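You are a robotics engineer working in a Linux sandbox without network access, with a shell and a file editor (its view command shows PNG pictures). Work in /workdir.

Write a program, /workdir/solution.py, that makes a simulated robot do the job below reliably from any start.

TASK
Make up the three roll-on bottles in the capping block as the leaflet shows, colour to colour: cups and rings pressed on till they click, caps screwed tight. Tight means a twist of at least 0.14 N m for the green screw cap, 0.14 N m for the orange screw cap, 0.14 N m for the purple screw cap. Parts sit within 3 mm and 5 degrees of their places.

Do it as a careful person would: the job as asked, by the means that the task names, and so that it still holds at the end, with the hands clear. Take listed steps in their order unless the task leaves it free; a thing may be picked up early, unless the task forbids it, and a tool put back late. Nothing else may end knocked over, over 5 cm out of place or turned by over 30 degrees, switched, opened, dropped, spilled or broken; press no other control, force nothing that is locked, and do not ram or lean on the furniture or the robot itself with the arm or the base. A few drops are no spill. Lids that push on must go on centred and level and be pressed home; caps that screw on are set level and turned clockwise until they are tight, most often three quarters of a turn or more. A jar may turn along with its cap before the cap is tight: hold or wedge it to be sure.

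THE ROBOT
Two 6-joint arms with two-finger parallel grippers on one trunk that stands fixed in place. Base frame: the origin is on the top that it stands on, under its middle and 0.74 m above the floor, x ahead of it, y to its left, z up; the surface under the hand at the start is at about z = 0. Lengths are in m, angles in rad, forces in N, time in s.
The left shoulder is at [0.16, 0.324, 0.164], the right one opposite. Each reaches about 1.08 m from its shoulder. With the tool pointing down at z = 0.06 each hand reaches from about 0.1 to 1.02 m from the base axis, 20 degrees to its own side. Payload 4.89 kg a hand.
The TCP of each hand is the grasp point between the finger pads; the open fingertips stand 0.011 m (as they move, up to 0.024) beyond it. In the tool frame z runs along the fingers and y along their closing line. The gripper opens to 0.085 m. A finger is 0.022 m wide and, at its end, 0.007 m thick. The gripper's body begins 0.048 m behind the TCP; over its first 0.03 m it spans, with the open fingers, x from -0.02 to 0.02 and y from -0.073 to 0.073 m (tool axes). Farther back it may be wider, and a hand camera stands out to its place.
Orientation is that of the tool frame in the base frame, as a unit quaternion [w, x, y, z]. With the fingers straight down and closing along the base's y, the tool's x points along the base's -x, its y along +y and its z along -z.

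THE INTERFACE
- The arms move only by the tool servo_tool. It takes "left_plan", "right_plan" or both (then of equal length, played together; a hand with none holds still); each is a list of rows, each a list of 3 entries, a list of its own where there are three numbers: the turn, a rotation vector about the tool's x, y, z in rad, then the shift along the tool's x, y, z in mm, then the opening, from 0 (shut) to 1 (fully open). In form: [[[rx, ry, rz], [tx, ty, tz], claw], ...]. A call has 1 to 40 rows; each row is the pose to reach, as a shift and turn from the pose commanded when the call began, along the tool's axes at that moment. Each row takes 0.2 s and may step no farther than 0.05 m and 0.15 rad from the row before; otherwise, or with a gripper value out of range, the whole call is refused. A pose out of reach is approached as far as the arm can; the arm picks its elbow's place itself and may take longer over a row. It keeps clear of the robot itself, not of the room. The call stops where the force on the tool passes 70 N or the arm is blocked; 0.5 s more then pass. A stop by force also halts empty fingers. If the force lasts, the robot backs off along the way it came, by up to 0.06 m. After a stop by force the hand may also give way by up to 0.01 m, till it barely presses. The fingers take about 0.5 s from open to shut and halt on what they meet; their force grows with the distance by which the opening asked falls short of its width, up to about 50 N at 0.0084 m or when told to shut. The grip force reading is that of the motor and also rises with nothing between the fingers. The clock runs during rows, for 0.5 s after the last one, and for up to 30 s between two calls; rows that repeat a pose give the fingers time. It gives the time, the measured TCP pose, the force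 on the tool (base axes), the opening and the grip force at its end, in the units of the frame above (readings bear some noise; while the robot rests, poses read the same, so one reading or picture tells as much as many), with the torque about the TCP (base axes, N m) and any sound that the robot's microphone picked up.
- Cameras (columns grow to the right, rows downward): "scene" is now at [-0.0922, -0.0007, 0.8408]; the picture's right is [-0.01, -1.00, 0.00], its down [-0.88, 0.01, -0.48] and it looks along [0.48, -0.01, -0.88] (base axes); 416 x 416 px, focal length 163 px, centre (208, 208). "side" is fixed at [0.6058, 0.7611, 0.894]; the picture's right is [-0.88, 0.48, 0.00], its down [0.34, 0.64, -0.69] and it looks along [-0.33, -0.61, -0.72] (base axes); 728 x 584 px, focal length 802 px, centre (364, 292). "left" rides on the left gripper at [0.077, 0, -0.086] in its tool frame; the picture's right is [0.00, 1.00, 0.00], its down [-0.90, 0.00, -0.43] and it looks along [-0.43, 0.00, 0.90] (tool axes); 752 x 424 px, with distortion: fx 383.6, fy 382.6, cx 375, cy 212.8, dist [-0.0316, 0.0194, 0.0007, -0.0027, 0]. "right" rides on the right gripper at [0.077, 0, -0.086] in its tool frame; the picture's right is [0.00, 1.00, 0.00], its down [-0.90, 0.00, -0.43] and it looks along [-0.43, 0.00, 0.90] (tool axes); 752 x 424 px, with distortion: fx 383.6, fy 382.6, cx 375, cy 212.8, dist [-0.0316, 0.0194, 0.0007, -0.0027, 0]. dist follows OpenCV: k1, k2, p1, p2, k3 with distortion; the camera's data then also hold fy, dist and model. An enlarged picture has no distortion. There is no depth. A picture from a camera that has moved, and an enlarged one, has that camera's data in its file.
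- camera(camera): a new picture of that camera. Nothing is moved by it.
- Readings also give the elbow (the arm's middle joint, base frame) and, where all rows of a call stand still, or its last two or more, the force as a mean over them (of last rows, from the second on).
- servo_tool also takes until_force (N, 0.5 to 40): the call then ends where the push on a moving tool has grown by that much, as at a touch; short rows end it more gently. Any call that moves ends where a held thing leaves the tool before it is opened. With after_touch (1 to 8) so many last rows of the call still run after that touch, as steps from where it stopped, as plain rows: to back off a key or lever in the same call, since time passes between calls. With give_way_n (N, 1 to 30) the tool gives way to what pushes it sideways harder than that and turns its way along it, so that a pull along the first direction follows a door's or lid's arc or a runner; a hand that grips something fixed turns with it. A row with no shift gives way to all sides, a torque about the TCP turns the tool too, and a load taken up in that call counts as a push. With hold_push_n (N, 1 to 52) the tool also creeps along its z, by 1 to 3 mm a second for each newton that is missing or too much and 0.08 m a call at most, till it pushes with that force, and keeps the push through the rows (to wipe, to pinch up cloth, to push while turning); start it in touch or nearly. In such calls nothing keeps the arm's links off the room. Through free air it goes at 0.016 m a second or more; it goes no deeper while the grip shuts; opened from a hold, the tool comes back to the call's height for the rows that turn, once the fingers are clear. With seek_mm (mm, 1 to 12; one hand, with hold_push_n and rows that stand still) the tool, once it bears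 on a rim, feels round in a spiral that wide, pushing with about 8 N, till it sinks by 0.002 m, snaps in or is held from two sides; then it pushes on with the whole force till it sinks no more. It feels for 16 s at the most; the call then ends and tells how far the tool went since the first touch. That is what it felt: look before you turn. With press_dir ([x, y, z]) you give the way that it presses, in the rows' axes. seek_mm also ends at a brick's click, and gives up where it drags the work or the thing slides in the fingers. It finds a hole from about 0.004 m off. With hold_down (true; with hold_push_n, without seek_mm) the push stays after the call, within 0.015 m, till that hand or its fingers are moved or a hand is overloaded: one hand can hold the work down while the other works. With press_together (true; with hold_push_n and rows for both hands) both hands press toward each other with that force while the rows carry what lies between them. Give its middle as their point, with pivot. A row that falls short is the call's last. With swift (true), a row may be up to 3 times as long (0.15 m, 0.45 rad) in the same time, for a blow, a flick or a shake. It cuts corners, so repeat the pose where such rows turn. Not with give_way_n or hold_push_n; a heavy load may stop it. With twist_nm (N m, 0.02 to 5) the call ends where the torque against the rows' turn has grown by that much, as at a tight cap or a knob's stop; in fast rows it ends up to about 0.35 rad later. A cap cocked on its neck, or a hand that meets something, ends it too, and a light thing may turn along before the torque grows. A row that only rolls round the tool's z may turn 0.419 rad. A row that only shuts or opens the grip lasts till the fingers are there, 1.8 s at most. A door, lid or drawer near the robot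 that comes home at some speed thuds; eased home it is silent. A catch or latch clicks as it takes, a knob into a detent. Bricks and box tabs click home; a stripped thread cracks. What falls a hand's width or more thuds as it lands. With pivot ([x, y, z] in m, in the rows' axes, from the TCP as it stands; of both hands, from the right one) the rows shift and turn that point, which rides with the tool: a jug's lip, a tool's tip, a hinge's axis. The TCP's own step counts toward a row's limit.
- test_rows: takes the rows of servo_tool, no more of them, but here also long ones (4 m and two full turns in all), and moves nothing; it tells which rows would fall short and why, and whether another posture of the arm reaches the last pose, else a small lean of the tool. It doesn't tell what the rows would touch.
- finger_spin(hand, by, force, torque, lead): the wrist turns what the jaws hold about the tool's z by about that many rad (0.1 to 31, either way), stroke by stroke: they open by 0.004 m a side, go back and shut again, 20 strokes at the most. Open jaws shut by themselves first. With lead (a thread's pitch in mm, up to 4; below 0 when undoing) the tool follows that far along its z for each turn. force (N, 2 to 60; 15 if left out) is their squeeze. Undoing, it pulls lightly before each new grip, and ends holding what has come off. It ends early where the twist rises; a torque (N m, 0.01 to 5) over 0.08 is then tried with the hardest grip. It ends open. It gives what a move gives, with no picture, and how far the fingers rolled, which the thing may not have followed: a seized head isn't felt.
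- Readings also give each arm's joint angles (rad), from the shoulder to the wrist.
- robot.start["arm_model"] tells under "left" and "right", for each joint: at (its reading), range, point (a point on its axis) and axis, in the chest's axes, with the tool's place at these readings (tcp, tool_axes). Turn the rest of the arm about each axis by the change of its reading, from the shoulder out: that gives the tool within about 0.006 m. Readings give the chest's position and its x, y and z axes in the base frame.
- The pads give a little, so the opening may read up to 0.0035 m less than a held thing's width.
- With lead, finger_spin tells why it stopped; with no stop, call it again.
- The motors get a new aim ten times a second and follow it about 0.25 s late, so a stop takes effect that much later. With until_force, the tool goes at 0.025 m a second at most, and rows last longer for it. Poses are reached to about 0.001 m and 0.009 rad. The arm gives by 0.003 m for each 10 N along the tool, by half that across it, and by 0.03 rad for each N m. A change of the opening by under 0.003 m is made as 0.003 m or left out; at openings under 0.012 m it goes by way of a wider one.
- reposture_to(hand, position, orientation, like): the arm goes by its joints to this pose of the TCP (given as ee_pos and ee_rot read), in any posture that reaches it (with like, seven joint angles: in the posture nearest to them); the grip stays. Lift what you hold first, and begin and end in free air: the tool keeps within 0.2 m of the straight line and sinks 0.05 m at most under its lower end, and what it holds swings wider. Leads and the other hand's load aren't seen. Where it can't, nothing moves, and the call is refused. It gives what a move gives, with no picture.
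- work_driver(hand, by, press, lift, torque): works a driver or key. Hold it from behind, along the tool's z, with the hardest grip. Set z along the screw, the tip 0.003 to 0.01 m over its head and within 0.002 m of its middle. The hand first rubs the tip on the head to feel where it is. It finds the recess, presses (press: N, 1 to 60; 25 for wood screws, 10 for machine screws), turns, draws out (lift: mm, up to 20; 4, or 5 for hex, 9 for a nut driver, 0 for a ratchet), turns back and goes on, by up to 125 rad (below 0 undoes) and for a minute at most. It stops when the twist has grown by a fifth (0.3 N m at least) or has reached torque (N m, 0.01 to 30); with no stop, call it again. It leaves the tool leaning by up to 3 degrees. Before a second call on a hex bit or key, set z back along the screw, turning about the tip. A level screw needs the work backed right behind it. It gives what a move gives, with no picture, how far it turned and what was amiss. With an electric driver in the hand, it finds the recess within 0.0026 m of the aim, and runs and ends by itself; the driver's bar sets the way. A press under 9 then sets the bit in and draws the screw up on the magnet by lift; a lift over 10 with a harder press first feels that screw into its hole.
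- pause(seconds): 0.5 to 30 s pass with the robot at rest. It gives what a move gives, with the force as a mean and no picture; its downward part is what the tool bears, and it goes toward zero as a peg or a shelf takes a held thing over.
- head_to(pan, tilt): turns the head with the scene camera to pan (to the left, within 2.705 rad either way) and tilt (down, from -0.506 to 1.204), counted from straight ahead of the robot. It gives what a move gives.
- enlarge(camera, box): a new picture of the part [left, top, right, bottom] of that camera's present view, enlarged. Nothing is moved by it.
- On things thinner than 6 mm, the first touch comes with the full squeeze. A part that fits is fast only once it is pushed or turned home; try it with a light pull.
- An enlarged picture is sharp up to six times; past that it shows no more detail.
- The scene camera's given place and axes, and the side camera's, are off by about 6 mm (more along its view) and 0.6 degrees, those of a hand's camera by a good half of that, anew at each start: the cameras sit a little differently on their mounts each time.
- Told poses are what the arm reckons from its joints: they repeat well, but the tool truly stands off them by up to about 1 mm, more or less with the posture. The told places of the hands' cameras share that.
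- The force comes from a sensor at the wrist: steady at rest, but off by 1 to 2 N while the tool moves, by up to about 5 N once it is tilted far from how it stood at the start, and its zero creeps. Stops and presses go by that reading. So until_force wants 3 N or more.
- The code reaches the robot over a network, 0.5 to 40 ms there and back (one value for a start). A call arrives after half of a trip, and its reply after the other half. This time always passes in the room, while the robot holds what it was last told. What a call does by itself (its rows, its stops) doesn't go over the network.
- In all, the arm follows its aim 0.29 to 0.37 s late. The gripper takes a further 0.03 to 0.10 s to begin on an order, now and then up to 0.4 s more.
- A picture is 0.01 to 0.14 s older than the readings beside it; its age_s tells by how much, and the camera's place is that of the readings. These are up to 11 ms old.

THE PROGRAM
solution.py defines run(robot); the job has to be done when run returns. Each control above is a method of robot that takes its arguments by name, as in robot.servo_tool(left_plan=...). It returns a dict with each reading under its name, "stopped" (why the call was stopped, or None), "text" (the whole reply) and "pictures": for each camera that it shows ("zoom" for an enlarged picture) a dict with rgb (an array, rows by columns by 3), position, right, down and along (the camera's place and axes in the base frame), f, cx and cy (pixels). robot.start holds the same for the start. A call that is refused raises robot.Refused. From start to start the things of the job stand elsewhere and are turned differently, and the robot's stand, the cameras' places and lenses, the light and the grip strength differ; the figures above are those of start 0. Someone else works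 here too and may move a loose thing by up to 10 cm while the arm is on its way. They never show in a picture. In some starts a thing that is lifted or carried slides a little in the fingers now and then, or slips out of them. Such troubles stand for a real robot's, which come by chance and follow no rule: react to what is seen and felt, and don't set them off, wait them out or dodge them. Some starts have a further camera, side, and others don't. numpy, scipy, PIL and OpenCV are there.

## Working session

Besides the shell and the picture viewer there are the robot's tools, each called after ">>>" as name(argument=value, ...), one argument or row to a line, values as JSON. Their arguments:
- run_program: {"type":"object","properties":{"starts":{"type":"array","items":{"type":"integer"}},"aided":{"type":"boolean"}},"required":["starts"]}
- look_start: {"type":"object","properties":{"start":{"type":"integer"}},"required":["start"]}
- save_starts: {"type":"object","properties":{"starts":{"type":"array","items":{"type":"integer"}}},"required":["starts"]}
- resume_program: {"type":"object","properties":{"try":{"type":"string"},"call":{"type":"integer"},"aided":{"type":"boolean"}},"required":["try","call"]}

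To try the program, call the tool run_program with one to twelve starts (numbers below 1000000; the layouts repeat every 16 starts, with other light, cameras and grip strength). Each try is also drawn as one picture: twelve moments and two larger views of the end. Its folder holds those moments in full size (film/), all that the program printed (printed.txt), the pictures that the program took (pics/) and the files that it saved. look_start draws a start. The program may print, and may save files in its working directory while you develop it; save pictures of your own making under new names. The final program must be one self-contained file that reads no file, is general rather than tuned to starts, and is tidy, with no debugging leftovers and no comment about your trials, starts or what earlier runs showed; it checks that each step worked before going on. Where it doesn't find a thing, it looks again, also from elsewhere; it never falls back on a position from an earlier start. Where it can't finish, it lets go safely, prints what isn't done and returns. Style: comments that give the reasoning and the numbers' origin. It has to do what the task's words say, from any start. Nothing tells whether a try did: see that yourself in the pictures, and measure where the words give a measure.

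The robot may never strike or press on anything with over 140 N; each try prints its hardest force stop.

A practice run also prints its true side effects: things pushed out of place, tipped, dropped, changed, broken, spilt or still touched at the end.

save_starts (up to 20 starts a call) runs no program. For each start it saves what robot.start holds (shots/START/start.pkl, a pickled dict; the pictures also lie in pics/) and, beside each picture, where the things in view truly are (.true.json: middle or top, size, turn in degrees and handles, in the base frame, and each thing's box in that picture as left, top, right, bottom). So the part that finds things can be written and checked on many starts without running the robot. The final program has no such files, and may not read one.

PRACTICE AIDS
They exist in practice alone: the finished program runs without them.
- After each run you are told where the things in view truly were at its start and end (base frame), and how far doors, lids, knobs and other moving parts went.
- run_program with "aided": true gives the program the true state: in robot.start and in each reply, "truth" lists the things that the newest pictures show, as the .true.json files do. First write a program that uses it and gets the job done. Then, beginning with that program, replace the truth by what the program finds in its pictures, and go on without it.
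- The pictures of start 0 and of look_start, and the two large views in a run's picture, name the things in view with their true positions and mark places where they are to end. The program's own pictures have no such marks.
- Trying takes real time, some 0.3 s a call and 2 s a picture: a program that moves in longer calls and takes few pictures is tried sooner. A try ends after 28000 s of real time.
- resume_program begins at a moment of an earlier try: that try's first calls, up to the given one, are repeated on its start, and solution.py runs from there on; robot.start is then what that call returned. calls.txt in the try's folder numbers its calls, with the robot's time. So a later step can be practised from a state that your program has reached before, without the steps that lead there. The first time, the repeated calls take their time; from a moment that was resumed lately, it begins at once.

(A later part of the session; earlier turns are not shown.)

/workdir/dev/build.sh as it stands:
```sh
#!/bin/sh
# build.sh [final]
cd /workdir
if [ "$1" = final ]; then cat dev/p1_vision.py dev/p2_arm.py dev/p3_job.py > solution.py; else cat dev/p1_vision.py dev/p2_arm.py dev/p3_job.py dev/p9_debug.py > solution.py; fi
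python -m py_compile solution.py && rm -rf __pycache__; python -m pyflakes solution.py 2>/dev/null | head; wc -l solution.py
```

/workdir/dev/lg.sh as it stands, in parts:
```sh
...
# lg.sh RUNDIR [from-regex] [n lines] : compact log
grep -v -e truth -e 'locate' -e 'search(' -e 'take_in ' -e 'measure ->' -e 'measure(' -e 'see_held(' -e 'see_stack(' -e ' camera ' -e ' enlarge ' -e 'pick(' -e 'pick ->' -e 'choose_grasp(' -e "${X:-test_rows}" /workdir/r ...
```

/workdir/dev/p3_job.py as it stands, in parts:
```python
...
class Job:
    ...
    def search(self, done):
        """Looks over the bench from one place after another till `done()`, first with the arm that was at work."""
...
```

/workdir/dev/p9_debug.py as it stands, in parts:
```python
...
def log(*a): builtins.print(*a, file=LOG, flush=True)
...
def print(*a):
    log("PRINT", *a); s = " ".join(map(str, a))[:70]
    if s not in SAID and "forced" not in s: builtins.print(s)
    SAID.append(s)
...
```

>>> run_program(
  starts=[112,113,115,119,122,130],
  aided=true,
)

```text
start 112: the program ran to its end; ended at 993 s after 264 calls; force stops 0; side effects: none; picture: runs/027_start112/film.png
truly, at the start (base frame, m): green roll-on bottle middle [0.419, 0.235, 0.048], turned -92.0 degrees; roller ball middle [0.266, 0.348, 0.022], turned 170.0 degrees; orange roll-on bottle middle [0.405, 0.152, 0.048], turned -111.0 degrees; roller ball middle [0.252, 0.264, 0.022], turned 170.0 degrees; purple roll-on bottle middle [0.434, 0.319, 0.048], turned -96.0 degrees; roller ball middle [0.237, 0.181, 0.022], turned 170.0 degrees; green ball cup middle [0.321, 0.166, 0.018], turned -100.0 degrees; green snap ring middle [0.309, -0.415, 0.014], turned -88.0 degrees; green screw cap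 middle [0.416, -0.327, 0.03], turned -88.0 degrees; orange ball cup middle [0.35, 0.334, 0.018], turned -100.0 degrees; orange snap ring middle [0.303, -0.245, 0.014], turned -88.0 degrees; orange screw cap middle [0.418, -0.412, 0.03], turned -88.0 degrees; purple ball cup middle [0.336, 0.25, 0.018], turned -100.0 degrees; purple snap ring middle [0.306, -0.33, 0.014], turned -88.0 degrees; purple screw cap middle [0.413, -0.242, 0.03], turned -88.0 degrees; leaflet middle [0.607, 0.042, 0.133], turned -91.0 degrees
truly, at the end (base frame, m): green roll-on bottle middle [0.345, 0.028, 0.054], turned -90.0 degrees; roller ball middle [0.266, 0.348, 0.022], turned 170.0 degrees; orange roll-on bottle middle [0.345, -0.05, 0.054], turned -90.0 degrees; roller ball middle [0.252, 0.264, 0.022], turned 170.0 degrees; purple roll-on bottle middle [0.344, -0.129, 0.054], turned -90.0 degrees; roller ball middle [0.237, 0.181, 0.022], turned 170.0 degrees; green ball cup middle [0.321, 0.166, 0.018], turned -100.0 degrees; green snap ring middle [0.309, -0.415, 0.014], turned -88.0 degrees; green screw cap middle [0.416, -0.327, 0.03], turned -88.0 degrees; orange ball cup middle [0.35, 0.334, 0.018], turned -100.0 degrees; orange snap ring middle [0.303, -0.245, 0.014], turned -88.0 degrees; orange screw cap middle [0.418, -0.412, 0.03], turned -88.0 degrees; purple ball cup middle [0.336, 0.25, 0.018], turned -100.0 degrees; purple snap ring middle [0.306, -0.33, 0.014], turned -88.0 degrees; purple screw cap middle [0.413, -0.242, 0.03], turned -88.0 degrees; capping block middle [0.345, -0.05, 0.018], turned -90.0 degrees
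purple bottle: it has slipped out of the fingers
green: done
orange: done
purple: done

start 113: the program ran to its end; ended at 770 s after 213 calls; force stops 0; side effects: none; picture: runs/027_start113/film.png
truly, at the start (base frame, m): green roll-on bottle middle [0.391, 0.284, 0.048], turned -69.0 degrees; roller ball middle [0.206, 0.328, 0.022], turned -167.0 degrees; orange roll-on bottle middle [0.41, 0.201, 0.048], turned -88.0 degrees; roller ball middle [0.226, 0.245, 0.022], turned -167.0 degrees; purple roll-on bottle middle [0.372, 0.367, 0.048], turned -73.0 degrees; roller ball middle [0.245, 0.163, 0.022], turned -167.0 degrees; green ball cup middle [0.327, 0.182, 0.018], turned -77.0 degrees; green snap ring middle [0.302, -0.433, 0.014], turned -89.0 degrees; green screw cap middle [0.411, -0.347, 0.03], turned -89.0 degrees; orange ball cup middle [0.289, 0.347, 0.018], turned -77.0 degrees; orange snap ring middle [0.3, -0.263, 0.014], turned -89.0 degrees; orange screw cap middle [0.412, -0.432, 0.03], turned -89.0 degrees; purple ball cup middle [0.308, 0.265, 0.018], turned -77.0 degrees; purple snap ring middle [0.301, -0.348, 0.014], turned -89.0 degrees; purple screw cap middle [0.41, -0.262, 0.03], turned -89.0 degrees; leaflet middle [0.605, 0.095, 0.133], turned -93.0 degrees
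truly, at the end (base frame, m): green roll-on bottle middle [0.344, 0.028, 0.054], turned -90.0 degrees; roller ball middle [0.206, 0.328, 0.022], turned -167.0 degrees; orange roll-on bottle middle [0.345, -0.05, 0.054], turned 90.0 degrees; roller ball middle [0.226, 0.245, 0.022], turned -167.0 degrees; purple roll-on bottle middle [0.345, -0.128, 0.054], turned -90.0 degrees; roller ball middle [0.245, 0.163, 0.022], turned -167.0 degrees; green ball cup middle [0.328, 0.182, 0.018], turned -77.0 degrees; green snap ring middle [0.302, -0.433, 0.014], turned -89.0 degrees; green screw cap middle [0.411, -0.347, 0.03], turned -89.0 degrees; orange ball cup middle [0.289, 0.347, 0.018], turned -77.0 degrees; orange snap ring middle [0.3, -0.263, 0.014], turned -89.0 degrees; orange screw cap middle [0.412, -0.432, 0.03], turned -89.0 degrees; purple ball cup middle [0.308, 0.265, 0.018], turned -77.0 degrees; purple snap ring middle [0.301, -0.348, 0.014], turned -89.0 degrees; purple screw cap middle [0.41, -0.262, 0.03], turned -89.0 degrees; capping block middle [0.345, -0.05, 0.018], turned -90.0 degrees
green: done
orange: done
purple: done

start 115: the program ran to its end; ended at 960 s after 261 calls; force stops 0; side effects: none; picture: runs/027_start115/film.png
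truly, at the start (base frame, m): green roll-on bottle middle [0.413, 0.321, 0.048], turned -82.0 degrees; roller ball middle [0.243, 0.407, 0.022], turned 180.0 degrees; orange roll-on bottle middle [0.412, 0.236, 0.048], turned -101.0 degrees; roller ball middle [0.243, 0.322, 0.022], turned 180.0 degrees; purple roll-on bottle middle [0.413, 0.406, 0.048], turned -86.0 degrees; roller ball middle [0.243, 0.237, 0.022], turned 180.0 degrees; green ball cup middle [0.328, 0.237, 0.018], turned -90.0 degrees; green snap ring middle [0.281, -0.398, 0.014], turned -82.0 degrees; green screw cap middle [0.378, -0.299, 0.03], turned -82.0 degrees; orange ball cup middle [0.328, 0.407, 0.018], turned -90.0 degrees; orange snap ring middle [0.257, -0.23, 0.014], turned -82.0 degrees; orange screw cap middle [0.39, -0.383, 0.03], turned -82.0 degrees; purple ball cup middle [0.328, 0.322, 0.018], turned -90.0 degrees; purple snap ring middle [0.269, -0.314, 0.014], turned -82.0 degrees; purple screw cap middle [0.366, -0.214, 0.03], turned -82.0 degrees; capping block middle [0.345, 0.0, 0.018], turned -90.0 degrees
truly, at the end (base frame, m): green roll-on bottle middle [0.344, 0.078, 0.054], turned -90.0 degrees; roller ball middle [0.243, 0.407, 0.022], turned 180.0 degrees; orange roll-on bottle middle [0.345, 0.0, 0.054], turned -90.0 degrees; roller ball middle [0.243, 0.322, 0.022], turned 180.0 degrees; purple roll-on bottle middle [0.345, -0.078, 0.054], turned -90.0 degrees; roller ball middle [0.243, 0.237, 0.022], turned 180.0 degrees; green ball cup middle [0.328, 0.237, 0.018], turned -90.0 degrees; green snap ring middle [0.281, -0.398, 0.014], turned -82.0 degrees; green screw cap middle [0.378, -0.299, 0.03], turned -82.0 degrees; orange ball cup middle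 [0.328, 0.407, 0.018], turned -90.0 degrees; orange snap ring middle [0.257, -0.23, 0.014], turned -82.0 degrees; orange screw cap middle [0.39, -0.383, 0.03], turned -82.0 degrees; purple ball cup middle [0.328, 0.322, 0.018], turned -90.0 degrees; purple snap ring middle [0.269, -0.314, 0.014], turned -82.0 degrees; purple screw cap middle [0.366, -0.214, 0.03], turned -82.0 degrees; capping block middle [0.345, 0.0, 0.018], turned -90.0 degrees
green: done
orange: done
purple: done

start 119: the program ran to its end; ended at 755 s after 211 calls; force stops 0; side effects: none; picture: runs/027_start119/film.png
truly, at the start (base frame, m): green roll-on bottle middle [0.449, 0.291, 0.048], turned -81.0 degrees; roller ball middle [0.277, 0.373, 0.022], turned -179.0 degrees; orange roll-on bottle middle [0.45, 0.206, 0.048], turned -100.0 degrees; roller ball middle [0.279, 0.288, 0.022], turned -179.0 degrees; purple roll-on bottle middle [0.447, 0.376, 0.048], turned -85.0 degrees; roller ball middle [0.28, 0.203, 0.022], turned -179.0 degrees; green ball cup middle [0.365, 0.205, 0.018], turned -89.0 degrees; green snap ring middle [0.328, -0.431, 0.014], turned -85.0 degrees; green screw cap middle [0.43, -0.337, 0.03], turned -85.0 degrees; orange ball cup middle [0.362, 0.375, 0.018], turned -89.0 degrees; orange snap ring middle [0.313, -0.262, 0.014], turned -85.0 degrees; orange screw cap middle [0.437, -0.422, 0.03], turned -85.0 degrees; purple ball cup middle [0.364, 0.29, 0.018], turned -89.0 degrees; purple snap ring middle [0.32, -0.347, 0.014], turned -85.0 degrees; purple screw cap middle [0.422, -0.252, 0.03], turned -85.0 degrees; parts board middle [0.38, -0.341, 0.004], turned -85.0 degrees
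truly, at the end (base frame, m): green roll-on bottle middle [0.345, 0.028, 0.054], turned -90.0 degrees; roller ball middle [0.277, 0.373, 0.022], turned -179.0 degrees; orange roll-on bottle middle [0.345, -0.05, 0.054], turned -90.0 degrees; roller ball middle [0.279, 0.288, 0.022], turned -179.0 degrees; purple roll-on bottle middle [0.345, -0.128, 0.054], turned -90.0 degrees; roller ball middle [0.28, 0.203, 0.022], turned -179.0 degrees; green ball cup middle [0.365, 0.205, 0.018], turned -89.0 degrees; green snap ring middle [0.328, -0.431, 0.014], turned -85.0 degrees; green screw cap middle [0.43, -0.337, 0.03], turned -85.0 degrees; orange ball cup middle [0.362, 0.374, 0.018], turned -89.0 degrees; orange snap ring middle [0.313, -0.262, 0.014], turned -85.0 degrees; orange screw cap middle [0.437, -0.422, 0.03], turned -85.0 degrees; purple ball cup middle [0.364, 0.29, 0.018], turned -89.0 degrees; purple snap ring middle [0.32, -0.347, 0.014], turned -85.0 degrees; purple screw cap middle [0.422, -0.252, 0.03], turned -85.0 degrees; capping block middle [0.345, -0.05, 0.018], turned -90.0 degrees
green: done
orange: done
purple: done

start 122: the program ran to its end; ended at 1046 s after 301 calls; force stops 0; side effects: none; picture: runs/027_start122/film.png
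truly, at the start (base frame, m): green roll-on bottle middle [0.442, 0.172, 0.048], turned -85.0 degrees; roller ball middle [0.277, 0.266, 0.022], turned 177.0 degrees; orange roll-on bottle middle [0.438, 0.087, 0.048], turned -104.0 degrees; roller ball middle [0.273, 0.181, 0.022], turned 177.0 degrees; purple roll-on bottle middle [0.447, 0.257, 0.048], turned -89.0 degrees; roller ball middle [0.268, 0.096, 0.022], turned 177.0 degrees; green ball cup middle [0.353, 0.092, 0.018], turned -93.0 degrees; green snap ring middle [0.28, -0.468, 0.014], turned -87.0 degrees; green screw cap middle [0.385, -0.377, 0.03], turned -87.0 degrees; orange ball cup middle [0.362, 0.261, 0.018], turned -93.0 degrees; orange snap ring middle [0.27, -0.299, 0.014], turned -87.0 degrees; orange screw cap middle [0.39, -0.462, 0.03], turned -87.0 degrees; purple ball cup middle [0.357, 0.176, 0.018], turned -93.0 degrees; purple snap ring middle [0.275, -0.383, 0.014], turned -87.0 degrees; purple screw cap middle [0.38, -0.293, 0.03], turned -87.0 degrees; parts board middle [0.335, -0.38, 0.004], turned -87.0 degrees
truly, at the end (base frame, m): green roll-on bottle middle [0.344, -0.022, 0.054], turned -90.0 degrees; roller ball middle [0.277, 0.266, 0.022], turned 177.0 degrees; orange roll-on bottle middle [0.345, -0.1, 0.054], turned -90.0 degrees; roller ball middle [0.273, 0.181, 0.022], turned 177.0 degrees; purple roll-on bottle middle [0.344, -0.178, 0.054], turned 90.0 degrees; roller ball middle [0.268, 0.096, 0.022], turned 177.0 degrees; green ball cup middle [0.353, 0.092, 0.018], turned -93.0 degrees; green snap ring middle [0.28, -0.468, 0.014], turned -87.0 degrees; green screw cap middle [0.385, -0.377, 0.03], turned -87.0 degrees; orange ball cup middle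 [0.362, 0.261, 0.018], turned -93.0 degrees; orange snap ring middle [0.27, -0.299, 0.014], turned -87.0 degrees; orange screw cap middle [0.39, -0.462, 0.03], turned -87.0 degrees; purple ball cup middle [0.357, 0.176, 0.018], turned -93.0 degrees; purple snap ring middle [0.275, -0.383, 0.014], turned -87.0 degrees; purple screw cap middle [0.38, -0.293, 0.03], turned -87.0 degrees; capping block middle [0.345, -0.1, 0.018], turned -90.0 degrees
orange bottle: it has slipped out of the fingers
green bottle: it has slipped out of the fingers
purple bottle: it has slipped out of the fingers
green: done
orange: done
purple: done

start 130: the program ran to its end; ended at 682 s after 177 calls; force stops 0; side effects: none; picture: runs/027_start130/film.png
truly, at the start (base frame, m): green roll-on bottle middle [0.395, 0.224, 0.048], turned -84.0 degrees; roller ball middle [0.228, 0.314, 0.022], turned 178.0 degrees; orange roll-on bottle middle [0.393, 0.139, 0.048], turned -103.0 degrees; roller ball middle [0.225, 0.229, 0.022], turned 178.0 degrees; purple roll-on bottle middle [0.398, 0.309, 0.048], turned -88.0 degrees; roller ball middle [0.223, 0.144, 0.022], turned 178.0 degrees; green ball cup middle [0.308, 0.142, 0.018], turned -92.0 degrees; green snap ring middle [0.354, -0.435, 0.014], turned -88.0 degrees; green screw cap middle [0.46, -0.346, 0.03], turned -88.0 degrees; orange ball cup middle [0.313, 0.312, 0.018], turned -92.0 degrees; orange snap ring middle [0.347, -0.265, 0.014], turned -88.0 degrees; orange screw cap middle [0.464, -0.431, 0.03], turned -88.0 degrees; purple ball cup middle [0.31, 0.227, 0.018], turned -92.0 degrees; purple snap ring middle [0.35, -0.35, 0.014], turned -88.0 degrees; purple screw cap middle [0.457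, -0.261, 0.03], turned -88.0 degrees; leaflet middle [0.589, 0.017, 0.133], turned -89.0 degrees
truly, at the end (base frame, m): green roll-on bottle middle [0.344, 0.028, 0.054], turned -90.0 degrees; roller ball middle [0.228, 0.314, 0.022], turned 178.0 degrees; orange roll-on bottle middle [0.345, -0.051, 0.054], turned -90.0 degrees; roller ball middle [0.225, 0.229, 0.022], turned 178.0 degrees; purple roll-on bottle middle [0.345, -0.128, 0.054], turned -90.0 degrees; roller ball middle [0.223, 0.144, 0.022], turned 178.0 degrees; green ball cup middle [0.308, 0.142, 0.018], turned -92.0 degrees; green snap ring middle [0.354, -0.435, 0.014], turned -88.0 degrees; green screw cap middle [0.46, -0.346, 0.03], turned -88.0 degrees; orange ball cup middle [0.313, 0.312, 0.018], turned -92.0 degrees; orange snap ring middle [0.347, -0.265, 0.014], turned -88.0 degrees; orange screw cap middle [0.464, -0.431, 0.03], turned -88.0 degrees; purple ball cup middle [0.31, 0.227, 0.018], turned -92.0 degrees; purple snap ring middle [0.35, -0.35, 0.014], turned -88.0 degrees; purple screw cap middle [0.457, -0.261, 0.03], turned -88.0 degrees; capping block middle [0.345, -0.05, 0.018], turned -90.0 degrees
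green: done
orange: done
purple: done
```

```bash
cd /workdir && for s in 027_start122 027_start112 026_start112; do echo == $s; grep -n "left the tool" runs/$s/log.txt | cut -d: -f1 | while read n; do sed -n "$((n-60)),$((n+14))p" runs/$s/log.txt | grep -E "^ *#[0-9]+ [lr] |set_down|take\(|release|NEW" | tail -7 | sed -e 's/^ *//' -e 's/  */ /g' -e 's/ j7=[-0-9.]*//' -e 's/bottle \[[-0-9. ]*\] h=[-0-9.]* lean=\[[-0-9. ]*\]//g' -e "s/'stopped': .stopped in//" | cut -c1-150; echo; done; done
```

```text
== 027_start122
#32 l t=75/79 n=12 [438.4 86.4 76. ] h=-14 l=0 F=[0.0, -0.7, 0.4] Tz=0.01 op=61.1 g=0.1 {'until_force': 6} 
#34 l t=77/83 n=3 [438.3 86.4 76.4] h=-14 l=0 F=[0.8, 0.4, 0.7] Tz=0.01 op=44.7 g=13.3 
#35 l t=79/85 n=8 [438.4 86.5 114.5] h=-14 l=0 F=[0.6, 0.2, 0.1] Tz=-0.01 op=41.2 g=0.0 { row 8 (left hand): the held thing left the tool; the command
#36 r t=81/87 n=0 [ 314.2 -359.8 490. ] h=0 l=15 F=[1.2, 0.5, 0.3] Tz=0.05 op=85.3 g=0.2 {'seconds': 2} 
#37 l t=83/88 n=3 [438.4 86.6 114.3] h=-14 l=0 F=[0.5, 0.4, 0.2] Tz=-0.01 op=51.2 g=0.0 
#38 l t=84/89 n=4 [438.6 86.1 164.4] h=-14 l=0 F=[-0.3, -0.1, 0.4] Tz=0.0 op=51.2 g=0.2 
NEW <orange  mid=[437.5 86.3 48.3] tilt=0 s=1.31 ?>

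#108 l t=389/783 n=3 [377.2 -22.7 104.5] h=-0 l=0 F=[0.0, 0.3, 1.3] Tz=0.02 op=44.7 g=13.3 
#109 l t=391/785 n=8 [376.7 -22.5 138.4] h=-0 l=0 F=[0.0, 0.4, -0.2] Tz=0.02 op=42.4 g=0.1 { row 6 (left hand): the held thing left the tool; the comm
#110 r t=393/786 n=0 [ 314.2 -359.8 490. ] h=0 l=15 F=[1.1, 0.0, -0.4] Tz=0.02 op=85.3 g=0.1 {'seconds': 2} 
#111 l t=395/787 n=3 [376.6 -22.5 138.3] h=-0 l=0 F=[0.1, 0.5, -0.3] Tz=0.02 op=52.5 g=0.0 
#112 l t=396/787 n=4 [376.6 -22.5 188.3] h=-0 l=0 F=[0.0, 0.2, -0.2] Tz=-0.01 op=52.5 g=0.1 
NEW <green  mid=[376.6 -25.6 75.1] tilt=0 s=1.04 ?>
#114 l t=428/872 n=7 [345. -23.3 144.9] h=-0 l=0 F=[-0.1, -0.2, 0.6] Tz=0.01 op=52.5 g=0.0 

#173 l t=743/1551 n=8 [ 289.9 -178. 102. ] h=-14 l=-0 F=[-0.2, -0.1, -0.2] Tz=0.0 op=44.7 g=13.1 
set_down(left, -0.001001)
#218 l t=753/1577 n=16 [179.2 -47.7 52.8] h=-105 l=-0 F=[0.2, 0.1, 0.8] Tz=0.01 op=42.4 g=0.1 { row 16 (left hand): the held thing left the tool; the 
#219 r t=756/1578 n=0 [ 313.8 -359.8 490.1] h=0 l=15 F=[0.2, 0.3, 0.0] Tz=0.02 op=85.3 g=0.1 {'seconds': 2} 
#220 l t=757/1578 n=3 [179.1 -47.8 52.7] h=-105 l=-0 F=[0.3, -0.1, 0.9] Tz=0.01 op=52.5 g=0.0 
#221 l t=759/1579 n=4 [179. -47.5 103. ] h=-105 l=-0 F=[-0.3, 0.4, -0.2] Tz=0.0 op=52.5 g=0.0 
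NEW <purple  mid=[177.2 -71.3 17.3] tilt=89 s=0.73 ?>

#236 l t=815/1656 n=8 [179.8 -54.8 64.9] h=80 l=-0 F=[0.3, 0.1, -0.7] Tz=-0.01 op=44.7 g=12.9 
set_down(left, -0.0007455)
#238 l t=825/1670 n=24 [180.3 -50.2 64.8] h=-11 l=-0 F=[-0.4, 0.2, -0.1] Tz=0.0 op=41.6 g=0.1 { row 13 (left hand): the held thing left the tool; the 
#239 r t=828/1672 n=0 [ 313.8 -359.8 490.1] h=0 l=15 F=[0.4, 0.1, -0.4] Tz=0.01 op=85.3 g=0.1 {'seconds': 2} 
#240 l t=829/1672 n=3 [180.3 -50.1 64.8] h=-11 l=-0 F=[-0.6, 0.3, 0.0] Tz=0.01 op=51.7 g=0.0 
#241 l t=831/1673 n=4 [179.8 -49.7 114.8] h=-11 l=-0 F=[0.1, 0.0, -0.2] Tz=0.0 op=51.7 g=0.1 
NEW <purple  mid=[184.8 -44.7 15.7] tilt=90 s=0.89 ?>

== 027_start112
#179 l t=692/1406 n=12 [183.3 -9.5 26.8] h=-75 l=55 F=[0.0, -3.5, 4.0] Tz=-0.13 op=60.7 g=0.0 {'until_force': 6} 
#181 l t=695/1410 n=3 [183.2 -9.6 27. ] h=-75 l=55 F=[-0.4, -2.6, 4.1] Tz=-0.16 op=44.9 g=18.8 
#182 l t=697/1412 n=8 [183.1 -9.6 64.3] h=-75 l=55 F=[0.2, -3.0, 3.3] Tz=-0.1 op=40.7 g=0.0 { row 7 (left hand): the held thing left the tool; the com
#183 r t=699/1414 n=0 [ 315.3 -310.4 489.5] h=-0 l=15 F=[0.7, 0.9, 0.4] Tz=0.01 op=85.1 g=0.0 {'seconds': 2} 
#184 l t=701/1415 n=3 [183.1 -9.6 64.4] h=-75 l=55 F=[-0.2, -2.9, 2.8] Tz=-0.14 op=50.8 g=0.0 
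#185 l t=702/1416 n=4 [183. -9.3 114.1] h=-75 l=55 F=[0.0, -2.9, 3.3] Tz=-0.1 op=50.8 g=0.0 
NEW <purple  mid=[176.7 14.8 15.3] tilt=92 s=0.55 ?>

#199 l t=768/1517 n=8 [184.4 -15.5 64.6] h=-75 l=55 F=[0.2, -2.0, 2.9] Tz=-0.05 op=44.9 g=19.1 
set_down(left, -0.5949)
#201 l t=776/1531 n=21 [191.6 -13.4 102.8] h=-57 l=19 F=[-0.5, -1.2, 1.3] Tz=-0.03 op=41.6 g=0.0 { row 9 (left hand): the held thing left the tool; th
#202 r t=778/1532 n=0 [ 315.3 -310.4 489.5] h=-0 l=15 F=[0.9, 0.8, 0.7] Tz=0.01 op=85.1 g=0.1 {'seconds': 2} 
#203 l t=780/1532 n=3 [191.7 -13.5 102.8] h=-57 l=19 F=[-0.7, -1.1, 1.3] Tz=-0.04 op=51.7 g=0.1 
#204 l t=781/1533 n=4 [191.5 -13.4 153.3] h=-57 l=19 F=[-0.8, -0.8, 1.4] Tz=-0.06 op=51.7 g=0.1 
NEW <purple  mid=[201.5 -44.8 17.1] tilt=90 s=0.45 ?>

== 026_start112
#72 l t=254/459 n=8 [183.3 -44.5 64.7] h=-75 l=55 F=[-0.4, -2.7, 2.3] Tz=-0.18 op=44.9 g=18.6 
set_down(left, -0.6105)
#74 l t=262/474 n=21 [201.7 -10.2 101. ] h=-30 l=-35 F=[1.0, 1.0, 0.1] Tz=-0.1 op=40.7 g=0.0 { row 19 (left hand): the held thing left the tool; the c
#75 r t=264/476 n=0 [ 315.2 -310.6 489.7] h=-0 l=15 F=[1.5, 0.6, 0.0] Tz=-0.01 op=85.1 g=0.0 {'seconds': 2} 
#76 l t=266/476 n=3 [201.7 -10.2 100.9] h=-30 l=-35 F=[1.1, 0.7, 0.1] Tz=-0.08 op=50.8 g=0.1 
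#77 l t=267/477 n=4 [201.4 -9.7 150.9] h=-30 l=-35 F=[0.9, 1.2, -0.7] Tz=-0.14 op=50.8 g=0.1 
NEW <orange  mid=[229.5 -37.8 17.2] tilt=90 s=0.88 ?>

#111 l t=422/779 n=8 [183.4 -45.1 65. ] h=-75 l=55 F=[-0.3, -2.5, 2.1] Tz=-0.16 op=44.4 g=22.2 
set_down(left, -0.6112)
#113 l t=430/795 n=21 [197.8 -16.8 111.9] h=-39 l=-18 F=[-0.1, 1.1, -0.1] Tz=-0.02 op=42.0 g=0.1 { row 15 (left hand): the held thing left the tool; t
#114 r t=432/796 n=0 [ 315.2 -310.5 489.7] h=-0 l=15 F=[1.6, 1.0, 0.3] Tz=0.0 op=85.1 g=0.1 {'seconds': 2} 
#115 l t=434/797 n=3 [197.7 -17. 111.8] h=-39 l=-18 F=[-0.3, 0.7, -0.1] Tz=0.0 op=51.9 g=0.0 
#116 l t=435/798 n=4 [197.7 -16.9 162.3] h=-39 l=-18 F=[0.2, 1.0, -0.3] Tz=-0.03 op=51.9 g=0.1 
NEW <orange  mid=[219.8 -52.8 17.2] tilt=90 s=0.94 ?>
```

```bash
cd /workdir && python - <<'E'
import glob,re,collections,numpy as np
S=collections.defaultdict(lambda:[[],0,0,0,0])
for d in sorted(glob.glob('runs/0*_start*')):
    r=int(d[5:8])
    if r<18 or r in(19,22): continue
    s=int(d.split('start')[1]); kind=None; intake=False; prev=''
    for l in open(d+'/log.txt'):
        l=l.strip()
        if m:=re.match(r'fit_part\((\w+)',l): kind=m[1]
        if m:=re.search(r' n=3 .*op=([\d.]+) g=([\d.]+)',l):
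            if float(m[2])>8:
                if kind=='bottle': S[s][1]+=1; S[s][0]+= [float(m[2])] if float(m[1])>43 else []
                elif kind!='cap': S[s][3]+=1
        if 'left the tool' in l: S[s][2 if kind=='bottle' else 4]+=1
rows=sorted((np.median(v[0]),s,*v[1:]) for s,v in S.items() if v[0])
print(' '.join(f"{g:.0f}N:s{s}:{b}/{a}"+(f"(+{o})" if o else '') if b or o else f"{g:.0f}" for g,s,a,b,n,o in rows))
print('bottle lifts',sum(r[2] for r in rows),'slips',sum(r[3] for r in rows),'other lifts',sum(r[4] for r in rows),'slips',sum(r[5] for r in rows))
E
grep -h " n=8 " runs/027_start122/log.txt | head -5 | cut -c1-130
```

```text
11 11N:s110:0/3(+1) 12 12 12 13 13 13N:s1:1/7 13 13 13N:s122:4/21 13 14N:s41:1/7 14N:s105:1/4 14 14 15 15 15 15 16 16 16 16 17 17 17 17 17N:s42:1/7(+1) 17 17N:s54:2/7 17N:s67:2/16 18 18 18 18N:s107:1/4 18 19N:s7:2/7 19 19 19 20 20 20 20 20N:s48:2/33 21 21 21 21N:s112:4/24 22
bottle lifts 374 slips 21 other lifts 428 slips 2
      #35 l t=79/85 n=8 [438.4  86.5 114.5] h=-14 l=0 j7=0.20 F=[0.6, 0.2, 0.1] Tz=-0.01 op=41.2 g=0.0  {'stopped': 'stopped in ro
      #52 l t=130/202 n=8 [437.5  86.3 114. ] h=-15 l=0 j7=0.20 F=[0.2, -0.3, -0.2] Tz=-0.02 op=44.7 g=13.9  
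      #70 l t=209/381 n=8 [444.9 -98.8 105.9] h=-8 l=-0 j7=0.59 F=[0.3, 0.4, -0.7] Tz=-0.02 op=44.7 g=13.0  
      #87 l t=241/421 n=8 [442.1 171.9 114.2] h=5 l=0 j7=0.36 F=[0.4, -0.6, -0.8] Tz=-0.01 op=44.7 g=13.6  
        #93 l t=282/501 n=8 [344.9 -22.7 142.7] h=-0 l=-0 j7=0.74 F=[0.3, -0.1, 0.2] Tz=0.0 op=62.4 g=0.0  
```

```bash
cd /workdir && sh dev/build.sh final && wc -l solution.py && sed -n 1,420p solution.py
```

```text
1636 solution.py
1636 solution.py
"""Makes up three roll-on bottles in the capping block: bottles, cups, balls, rings, caps.

Everything is found with the two hand cameras, by fitting the parts' known shapes to the
edges in their pictures.  Lengths are in metres unless a name or comment says millimetres.
"""
from collections import namedtuple
from functools import lru_cache
from itertools import product
from operator import attrgetter

import cv2
import numpy as np
from scipy.ndimage import gaussian_filter1d, maximum_filter1d
from scipy.optimize import least_squares
from scipy.spatial.transform import Rotation

MM = 1e-3
DEG = np.pi / 180
UP = np.array([0.0, 0.0, 1.0])
DOWN = np.diag([-1.0, 1.0, -1.0])   # tool axes with the fingers down, closing along the base's y
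COLOURS = ("green", "orange", "purple")
MAT = 8 * MM                        # the top of the parts' mats; the bench is at z = 0


# ---------------------------------------------------------------- geometry

def turn(vector):
    return Rotation.from_rotvec(vector).as_matrix()


def rotvec(matrix):
    return Rotation.from_matrix(matrix).as_rotvec()


def yaw(angle):
    return turn([0.0, 0.0, angle])


def pitch(angle):
    return turn([0.0, angle, 0.0])


def unit(vectors):
    return vectors / (np.linalg.norm(vectors, axis=-1, keepdims=True) + 1e-12)


def flat(vector):
    """The length of a vector seen from above."""
    return float(np.hypot(vector[0], vector[1]))


def wrapped(angle):
    return (angle + np.pi) % (2 * np.pi) - np.pi


def lean_of(axis):
    """The smallest turn, as a rotation vector, that takes the vertical into this axis."""
    return unit(np.cross(UP, axis)) * np.arccos(np.clip(axis[2], -1, 1))


class Pose(namedtuple("Pose", "p R")):
    """A frame: its origin and its axes (columns) in the frame that it is given in."""

    def out(self, points):
        return points @ self.R.T + self.p

    def into(self, points):
        return (points - self.p) @ self.R

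    def __matmul__(self, other):
        return Pose(self.out(other.p), self.R @ other.R)

    def inverse(self):
        return Pose(-self.p @ self.R, self.R.T)

    def shifted(self, by):
        return Pose(self.p + by, self.R)

    def along(self, by):
        return self.shifted(by * self.R[:, 2])

    def tilt(self):
        return float(np.arccos(np.clip(self.R[2, 2], -1, 1)))

    def heading(self):
        return float(np.arctan2(self.R[1, 0], self.R[0, 0]))


def standing(x, y, z, heading=0.0):
    return Pose(np.array([x, y, z], float), yaw(heading))


def slack(x=0.0, y=0.0, z=0.0, about_x=0.0, about_y=0.0, about_z=0.0):
    """How far a thing may be from where it is thought to be, given in mm and degrees."""
    return np.array([x * MM, y * MM, z * MM, about_x * DEG, about_y * DEG, about_z * DEG])


def rectangle(half_x, half_y, corner=0.0):
    """Points counter-clockwise round a rectangle with rounded corners, and the piece of line that each stands for."""
    points, pieces = [], []
    x, y = half_x - corner, half_y - corner
    for u, s in product(np.linspace(-0.85, 0.85, 12), (-1, 1)):
        points += [[s * half_x, u * y, 0], [u * x, s * half_y, 0]]
        pieces += [[0, s * y / 6, 0], [-s * x / 6, 0, 0]]
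    for a in (np.arange(16) + 0.5) * np.pi / 8 if corner else ():
        c, s = np.cos(a), np.sin(a)
        points.append([np.sign(c) * x + corner * c, np.sign(s) * y + corner * s, 0])
        pieces.append(np.array([-s, c, 0]) * corner * np.pi / 8)
    return np.array(points), np.array(pieces, float)


# ---------------------------------------------------------------- the things' shapes

class Shape:
    """A section swept round the z axis; the origin is the middle of the part's foot.

    The section is a list of (radius, height) in mm, counter-clockwise.  A third entry of 1 makes
    that ring the bottle's flattened oval: a superellipse, with the radius along y.
    """
    GRID = 10                       # cells per mm of the picture of the section that answers `contains`
    FLATTEN, POWER = 33 / 46, 3.23  # the oval's depth over its width, and its exponent

    def __init__(self, section):
        rows = np.array([tuple(row) + (0.0,) * (3 - len(row)) for row in section], float)
        self.height = rows[:, 1].max() * MM
        outer = rows[:rows[:, 1].argmax() + 1]
        self.ovals = outer[:, 1] * MM, outer[:, 2]
        self._mesh(rows * [MM, MM, 1])
        self.radius = np.hypot(*self.corners[:, :2].T).max()
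        cells = np.zeros((int(rows[:, 1].max() + 3) * self.GRID, int(rows[:, 0].max() + 3) * self.GRID), np.uint8)
        cv2.fillPoly(cells, [np.round((rows[:, :2] + [0, 1]) * self.GRID).astype(np.int32)], 1)
        # Shrunk by 0.2 mm, so that a line of sight that grazes a face doesn't count as hidden.
        self.cells = cv2.erode(cells, np.ones((5, 5), np.uint8)) > 0

    def _radius(self, x, y, oval):
        power = 2 + oval * (self.POWER - 2)
        return (np.abs(x / (1 + oval * (self.FLATTEN - 1))) ** power + np.abs(y) ** power) ** (1 / power)

    def _mesh(self, rows):
        angles = np.arange(64) * np.pi / 32
        x, y = np.cos(angles), np.sin(angles)
        reach = rows[:, :1] / self._radius(x, y, rows[:, 2:])
        v = np.dstack([reach * x, reach * y, np.broadcast_to(rows[:, 1:2], reach.shape)])
        beside, above = np.roll(v, -1, 1), np.roll(v, -1, 0)
        across = np.roll(beside, -1, 0)
        self.faces = np.stack([v, beside, across, above], 2)
        areas = np.cross(across - v, above - beside) / 2
        self.normals = unit(areas)
        spots = []
        for low, high, area in zip((v + beside)[:, ::4] / 2, (above + across)[:, ::4] / 2, areas[:, ::4]):
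            count = 1 + int(np.linalg.norm(high - low, axis=1).max() / (3 * MM))
            spots += [np.c_[low + (high - low) * (k + 0.5) / count, area * 4 / count] for k in range(count)]
        self.spots, self.spot_areas = np.hsplit(np.vstack(spots), 2)
        self.corners = v.reshape(-1, 3)
        # Two faces that meet at more than 33 degrees are lit differently enough to show an edge.
        self.creases = (self.normals * np.roll(self.normals, 1, 0)).sum(2) < np.cos(33 * DEG)

    def contains(self, points):
        radius = self._radius(points[..., 0], points[..., 1], np.interp(points[..., 2], *self.ovals))
        i = np.clip(np.round((points[..., 2] / MM + 1) * self.GRID), 0, self.cells.shape[0] - 1)
        j = np.clip(np.round(radius / MM * self.GRID), 0, self.cells.shape[1] - 1)
        return self.cells[i.astype(int), j.astype(int)]

    def lines(self, eye):
        """The outlines and creases that face an eye in the part's frame: the middles of short pieces, and the pieces.

        Seen from the eye, each piece runs so that the plastic's colour is on its left.
        """
        front = (self.normals * (eye - self.faces.mean(2))).sum(2) > 0
        v, beside, above = self.faces[:, :, 0], self.faces[:, :, 1], self.faces[:, :, 3]
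        below = np.roll(front, 1, 0)
        ring = ((front != below) | (self.creases & front)) & (np.linalg.norm(beside - v, axis=2) > 0.1 * MM)
        points, pieces = [(v + beside)[ring] / 2], [np.where(below[..., None], v - beside, beside - v)[ring]]
        side = (front != np.roll(front, 1, 1)) & self.normals.any(2)
        for a, b in zip(np.where(front[..., None], above, v)[side], np.where(front[..., None], v, above)[side]):
            count = max(int(round(np.linalg.norm(b - a) / (1.5 * MM))), 1)
            points.append(a + np.outer((np.arange(count) + 0.5) / count, b - a))
            pieces.append(np.tile((b - a) / count, (count, 1)))
        return np.vstack(points), np.vstack(pieces)

    def patches(self, eye):
        """Points spread over the faces that face an eye, and the area that each stands for."""
        shown = (self.spot_areas * unit(eye - self.spots)).sum(1)
        return self.spots[shown > 0], shown[shown > 0]

    def coloured(self, points):
        return np.ones(len(points), bool)


class Bottle(Shape):
    """Has the same white label on both broad faces, and looks white inside."""
    HALF, LOW, HIGH = 17.6, 10.2, 54.4      # the label's half width and its edges' heights, mm

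    def _wrap(self, points):
        y = points[:, 1]
        x = -23.1 * self.FLATTEN * (1 - np.abs(y / 23.1) ** self.POWER) ** (1 / self.POWER)
        return np.c_[x, y, points[:, 0] + (self.LOW + self.HIGH) / 2] * MM

    def lines(self, eye):
        points, pieces = super().lines(eye)
        edge, along = rectangle((self.HIGH - self.LOW) / 2, self.HALF)
        label = self._wrap(edge)
        run, back = label - self._wrap(edge + along), [-1, -1, 1]
        return np.vstack([points, label, label * back]), np.vstack([pieces, run, run * back])

    def coloured(self, points):
        x, y, z = points.T / MM
        label = (np.abs(y) < self.HALF) & (z > self.LOW) & (z < self.HIGH)
        return ~label & ~((np.hypot(x, y) < 11) & (z > 60))


class Ball(Shape):
    """Is white, so any colour is outside its outline."""

    def lines(self, eye):
        points, pieces = super().lines(eye)
        return points, -pieces


# Sections measured on enlarged side views and close-ups of the parts.
SHAPES = {
    "bottle": Bottle([(0, 0, 1), (21, 0, 1), (22.2, 1.5, 1), (23, 4, 1), (23, 30, 1), (23, 56, 1), (22, 62.5, 1),
                      (19, 66, 1), (14.15, 66.2), (14.15, 69.5), (14.7, 71), (14.7, 76), (14.15, 77.5), (14.15, 80),
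                      (11.45, 80), (11.45, 68.5), (0, 68.5)]),
    "cup": Shape([(8, 0), (10.3, 0), (11, 1), (11, 9), (14.35, 9), (14.35, 14.5), (12.4, 14.5), (12.4, 19.3),
                  (11.8, 19.9), (10.4, 19.9), (10.4, 14.35), (3.85, 9.8), (3.85, 9), (8, 9)]),
    "ball": Ball([(10 * np.sin(a), 10 - 10 * np.cos(a)) for a in np.linspace(0, np.pi, 21)]),
    "ring": Shape([(12.9, 0), (14.65, 0), (14.65, 8.6), (11.5, 11.1), (8.8, 11.1), (12.9, 5.5)]),
    "cap": Shape([(15.3, 0), (18.15, 0), (18.15, 35.2), (17.3, 38.7), (15.9, 40.4), (14.1, 41.7), (7, 43.6), (0, 44),
                  (0, 42), (15.3, 36)]),
}


class Block:
    """The capping block.  Its origin is on the bench under the middle pocket; x points away from the labels."""
    HALF, POCKET = np.array([0.058, 0.124]), np.array([17.5, 24]) * MM      # half sizes
    PITCH, FLOOR = 78 * MM, 14 * MM         # from pocket to pocket; the height of a pocket's floor
    LABEL = -36 * MM                        # the labels' x; they measure 20 by 60 mm
    PLAY = 10 * DEG                         # how far a bottle can turn in its pocket, either way
    radius, height = 0.137, 36 * MM

    def contains(self, points):
        x, y, z = np.moveaxis(points, -1, 0)
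        pocket = (np.abs(x) < self.POCKET[0]) & (np.abs((y / self.PITCH + 0.5) % 1 - 0.5) * self.PITCH < self.POCKET[1])
        top = np.where(pocket, self.FLOOR, self.height) - 0.5 * MM
        return (np.abs(x) < self.HALF[0]) & (np.abs(y) < self.HALF[1]) & (z < top)

    def label(self, slot):
        return np.array([self.LABEL, slot * self.PITCH, self.height])

    def lines(self, eye):
        label, pocket = rectangle(9.85 * MM, 29.7 * MM), rectangle(*self.POCKET, 7.4 * MM)
        points = [np.vstack([label[0] + self.label(slot), pocket[0] + self.label(slot) * [0, 1, 1]])
                  for slot in (-1, 0, 1)]
        return np.vstack(points), np.vstack([label[1], pocket[1]] * 3)


BLOCK = Block()


def tip_depth(opening):
    """How far the fingertips stand beyond the TCP: they swing on links 57 mm long."""
    return -0.0325 + np.sqrt(0.05715 ** 2 - (0.5 * opening - 0.0056) ** 2)


class Fingers:
    """The pads and their links, in the tool's frame, as something that hides what lies behind it."""
    radius, height = 0.09, 0.0

    def __init__(self, opening):
        self.half, self.tip = opening / 2, tip_depth(opening)

    def contains(self, points):
        x, y, back = np.abs(points[..., 0]), np.abs(points[..., 1]) - self.half, self.tip - points[..., 2]
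        pad = (x < 0.012) & (y > -0.0006) & (y < 0.0085) & (back > -0.001)
        link = (x < 0.012) & (y > 0) & (y < 0.015) & (back > 0.005)
        knuckle = (x < 0.021) & (y > -0.001) & (y < 0.045) & (back > 0.033)
        return pad | link | knuckle


def hidden(points, eye, solids):
    """Which points an eye can't see for the solids, a list of (shape, pose)."""
    result = np.zeros(len(points), bool)
    ways = unit(eye - points)
    for shape, pose in solids:
        middle, reach = pose.out(UP * shape.height / 2), np.hypot(shape.radius, shape.height / 2)
        along = ((middle - points) * ways).sum(1)
        near = ~result & (np.linalg.norm(points + along[:, None] * ways - middle, axis=1) < reach)
        if near.any():
            steps = np.clip(along[near, None] + np.linspace(-reach, reach, 90), 0.3 * MM, None)
            result[near] = shape.contains(pose.into(points[near, None] + steps[..., None] * ways[near, None])).any(1)
    return result


# ---------------------------------------------------------------- pictures

def sample(image, pixels):
    grid = pixels.astype(np.float32).reshape(len(pixels), -1, 2)
    values = cv2.remap(image, grid[..., 0], grid[..., 1], cv2.INTER_LINEAR, borderMode=cv2.BORDER_REPLICATE)
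    return values.reshape(pixels.shape[:-1] + image.shape[2:])


def white_of(rgb):
    """The colour of the light: that of the brightest pale things in view (bench, block, labels)."""
    pixels = cv2.blur(rgb.astype(np.float32), (3, 3))[::4, ::4].reshape(-1, 3)
    pale = pixels[(pixels.min(1) > 0.55 * pixels.max(1)) & (pixels.max(1) < 250)]
    white = np.median(pale[pale.sum(1) >= np.percentile(pale.sum(1), 80)], 0)
    return white / white.mean()


class View:
    """A picture with its camera.  `mount` is how far the camera truly sits from its told place."""

    def __init__(self, picture, mount, white, fingers):
        self.picture, self.rgb = picture, picture["rgb"].astype(np.float32)
        self.size = np.array(self.rgb.shape[1::-1])
        axes = np.array([picture["right"], picture["down"], picture["along"]]).T
        self.told = Pose(np.array(picture["position"], float), turn(rotvec(axes)))
        self.f = np.array([picture["f"], picture.get("fy", picture["f"])])
        self.centre = np.array([picture["cx"], picture["cy"]]) - 0.5    # told from the first pixel's corner
        self.dist = np.array(picture.get("dist", np.zeros(5)), float)
        self.remount(mount)
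        self.fingers = fingers
        self.balanced = cv2.GaussianBlur(self.rgb, (0, 0), 1.0) / white.astype(np.float32)
        self.tints = {}
        self.vivid = cv2.GaussianBlur(np.max([self.tint(colour) for colour in COLOURS], 0), (0, 0), 1.0)

    def remount(self, mount):
        self.camera = self.told @ Pose(mount[:3], turn(mount[3:6]))
        self.eye = self.camera.p

    def project(self, points):
        q = self.camera.into(points)
        x, y = (np.clip(q[..., k] / np.maximum(q[..., 2], MM), -3, 3) for k in (0, 1))
        k1, k2, p1, p2, k3 = self.dist
        r2 = x * x + y * y
        grow = 1 + np.minimum(r2, 2) * (k1 + np.minimum(r2, 2) * (k2 + np.minimum(r2, 2) * k3))
        bent = [x * grow + 2 * p1 * x * y + p2 * (r2 + 2 * x * x), y * grow + p1 * (r2 + 2 * y * y) + 2 * p2 * x * y]
        return np.stack(bent, -1) * self.f + self.centre

    def on_level(self, pixels, z):
        """Where the pixels' lines of sight meet the level z."""
        plain = cv2.undistortPoints(((pixels - self.centre) / self.f).reshape(-1, 1, 2), np.eye(3), self.dist)[:, 0]
        rays = np.c_[plain, np.ones(len(plain))] @ self.camera.R.T
        places = self.eye + rays * (z - self.eye[2]) / np.minimum(rays[:, 2:], -0.05)
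        return places.reshape(pixels.shape[:-1] + (3,))

    def within(self, pixels, margin=4):
        return ((pixels > margin) & (pixels < self.size - 1 - margin)).all(-1)

    def sees(self, points, solids):
        return self.within(self.project(points)) & ~hidden(points, self.eye, [self.fingers, *solids])

    def scale(self, points):
        """Pixels per metre at these points."""
        return self.f[0] / self.camera.into(points)[..., 2]

    def tint(self, colour):
        """About 1 on plastic of that colour, lit or shaded, and 0 on everything otherwise coloured."""
        if colour not in self.tints:
            r, g, b = np.moveaxis(self.balanced, -1, 0)
            top = self.balanced.max(-1) + 6     # the 6 keeps the grain of black things from counting as colour
            if colour == "white":
                raw = np.minimum(1.2 - 4 * (top - 6 - self.balanced.min(-1)) / top, 2 * top / np.percentile(top, 95))
            elif colour == "green":
                raw = (g - np.maximum(r, b)) / top / 0.4
            elif colour == "purple":
                raw = np.minimum(b - g, 3 * (r - g)) / top / 0.5
            else:
                raw = np.minimum(r - b, 2 * (r - g)) / top / 0.8
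            self.tints[colour] = np.clip((raw - 0.2) / 0.5, 0, 1).astype(np.float32)
        return self.tints[colour]

    def slopes(self, blur):
        """The products of the picture's slopes (xx, xy, yy), summed over the colours."""
        soft = cv2.GaussianBlur(self.rgb, (0, 0), blur)
        x, y = (cv2.Sobel(soft, -1, *order, scale=blur / 8) for order in ((1, 0), (0, 1)))
        return np.dstack([(x * x).sum(2), (x * y).sum(2), (y * y).sum(2)])

    def normals(self, points, pieces):
        """For pieces of line: their pixels, their normals (to the left) and their shares of the whole length."""
        pixels = self.project(points)
        along = self.project(points + pieces) - pixels
        lengths = np.linalg.norm(along, axis=1)
        return pixels, unit(along[:, ::-1] * [1, -1]), lengths / lengths.sum()

    def colour_is_left(self, pixels, normal):
        """False where a line through the pixels has colour on its right only.  Flanks are pale, so a little counts."""
        return 0.15 + 3 * sample(self.vivid, pixels + 2 * normal) > sample(self.vivid, pixels - 2 * normal)

    def edges(self, points, pieces, reach):
        """For each point of a line: the best edge within `reach` pixels, the line's normal and a weight."""
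        pixels, normal, _ = self.normals(points, pieces)
        along = normal[:, ::-1] * [-1, 1]
        steps = np.arange(-int(2 * reach) - 7, int(2 * reach) + 8) / 2
        strip = pixels[:, None] + steps[:, None] * normal[:, None]
        profile = np.mean([sample(self.rgb, strip + k * along[:, None]) for k in np.arange(-2, 3)], 0)
        slope = 2 * np.linalg.norm(gaussian_filter1d(profile, 1.8, axis=1, order=1), axis=2)[:, 5:-5]
        steps = steps[6:-6]
        middle = slope[:, 1:-1]
        score = middle * (middle >= slope[:, :-2]) * (middle > slope[:, 2:]) * np.exp(-0.5 * (steps / reach) ** 2)
        score *= self.colour_is_left(strip[:, 6:-6], normal[:, None])
        rows, best = np.arange(len(score)), score.argmax(1)
        a, b, c = (slope[rows, best + k] for k in range(3))
        found = (score.max(1) > 0) & self.within(pixels)
        offset = np.where(found, steps[best] + 0.25 * (a - c) / np.minimum(a - 2 * b + c, -1e-6), 0)
        # Grain makes slopes of up to 2 levels a pixel; from 6 on an edge is certain.
        return pixels + offset[:, None] * normal, normal, found * np.clip((b - 2) / 4, 0, 1)

    def lines(self, solids, others):
        """Points and pieces of the solids' lines that are in view, in the base frame."""
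        each = [(pose, *shape.lines(pose.into(self.eye))) for shape, pose in solids]
        points = np.vstack([pose.out(points) for pose, points, _ in each])
        pieces = np.vstack([pieces @ pose.R.T for pose, _, pieces in each])
        seen = self.sees(points, [*solids, *others])
        return points[seen], pieces[seen]

    def patches(self, shape, pose, others):
        """Of a part's patches in view: pixels, areas in pixels, which are coloured, and their share of its face."""
        points, areas = shape.patches(pose.into(self.eye))
```

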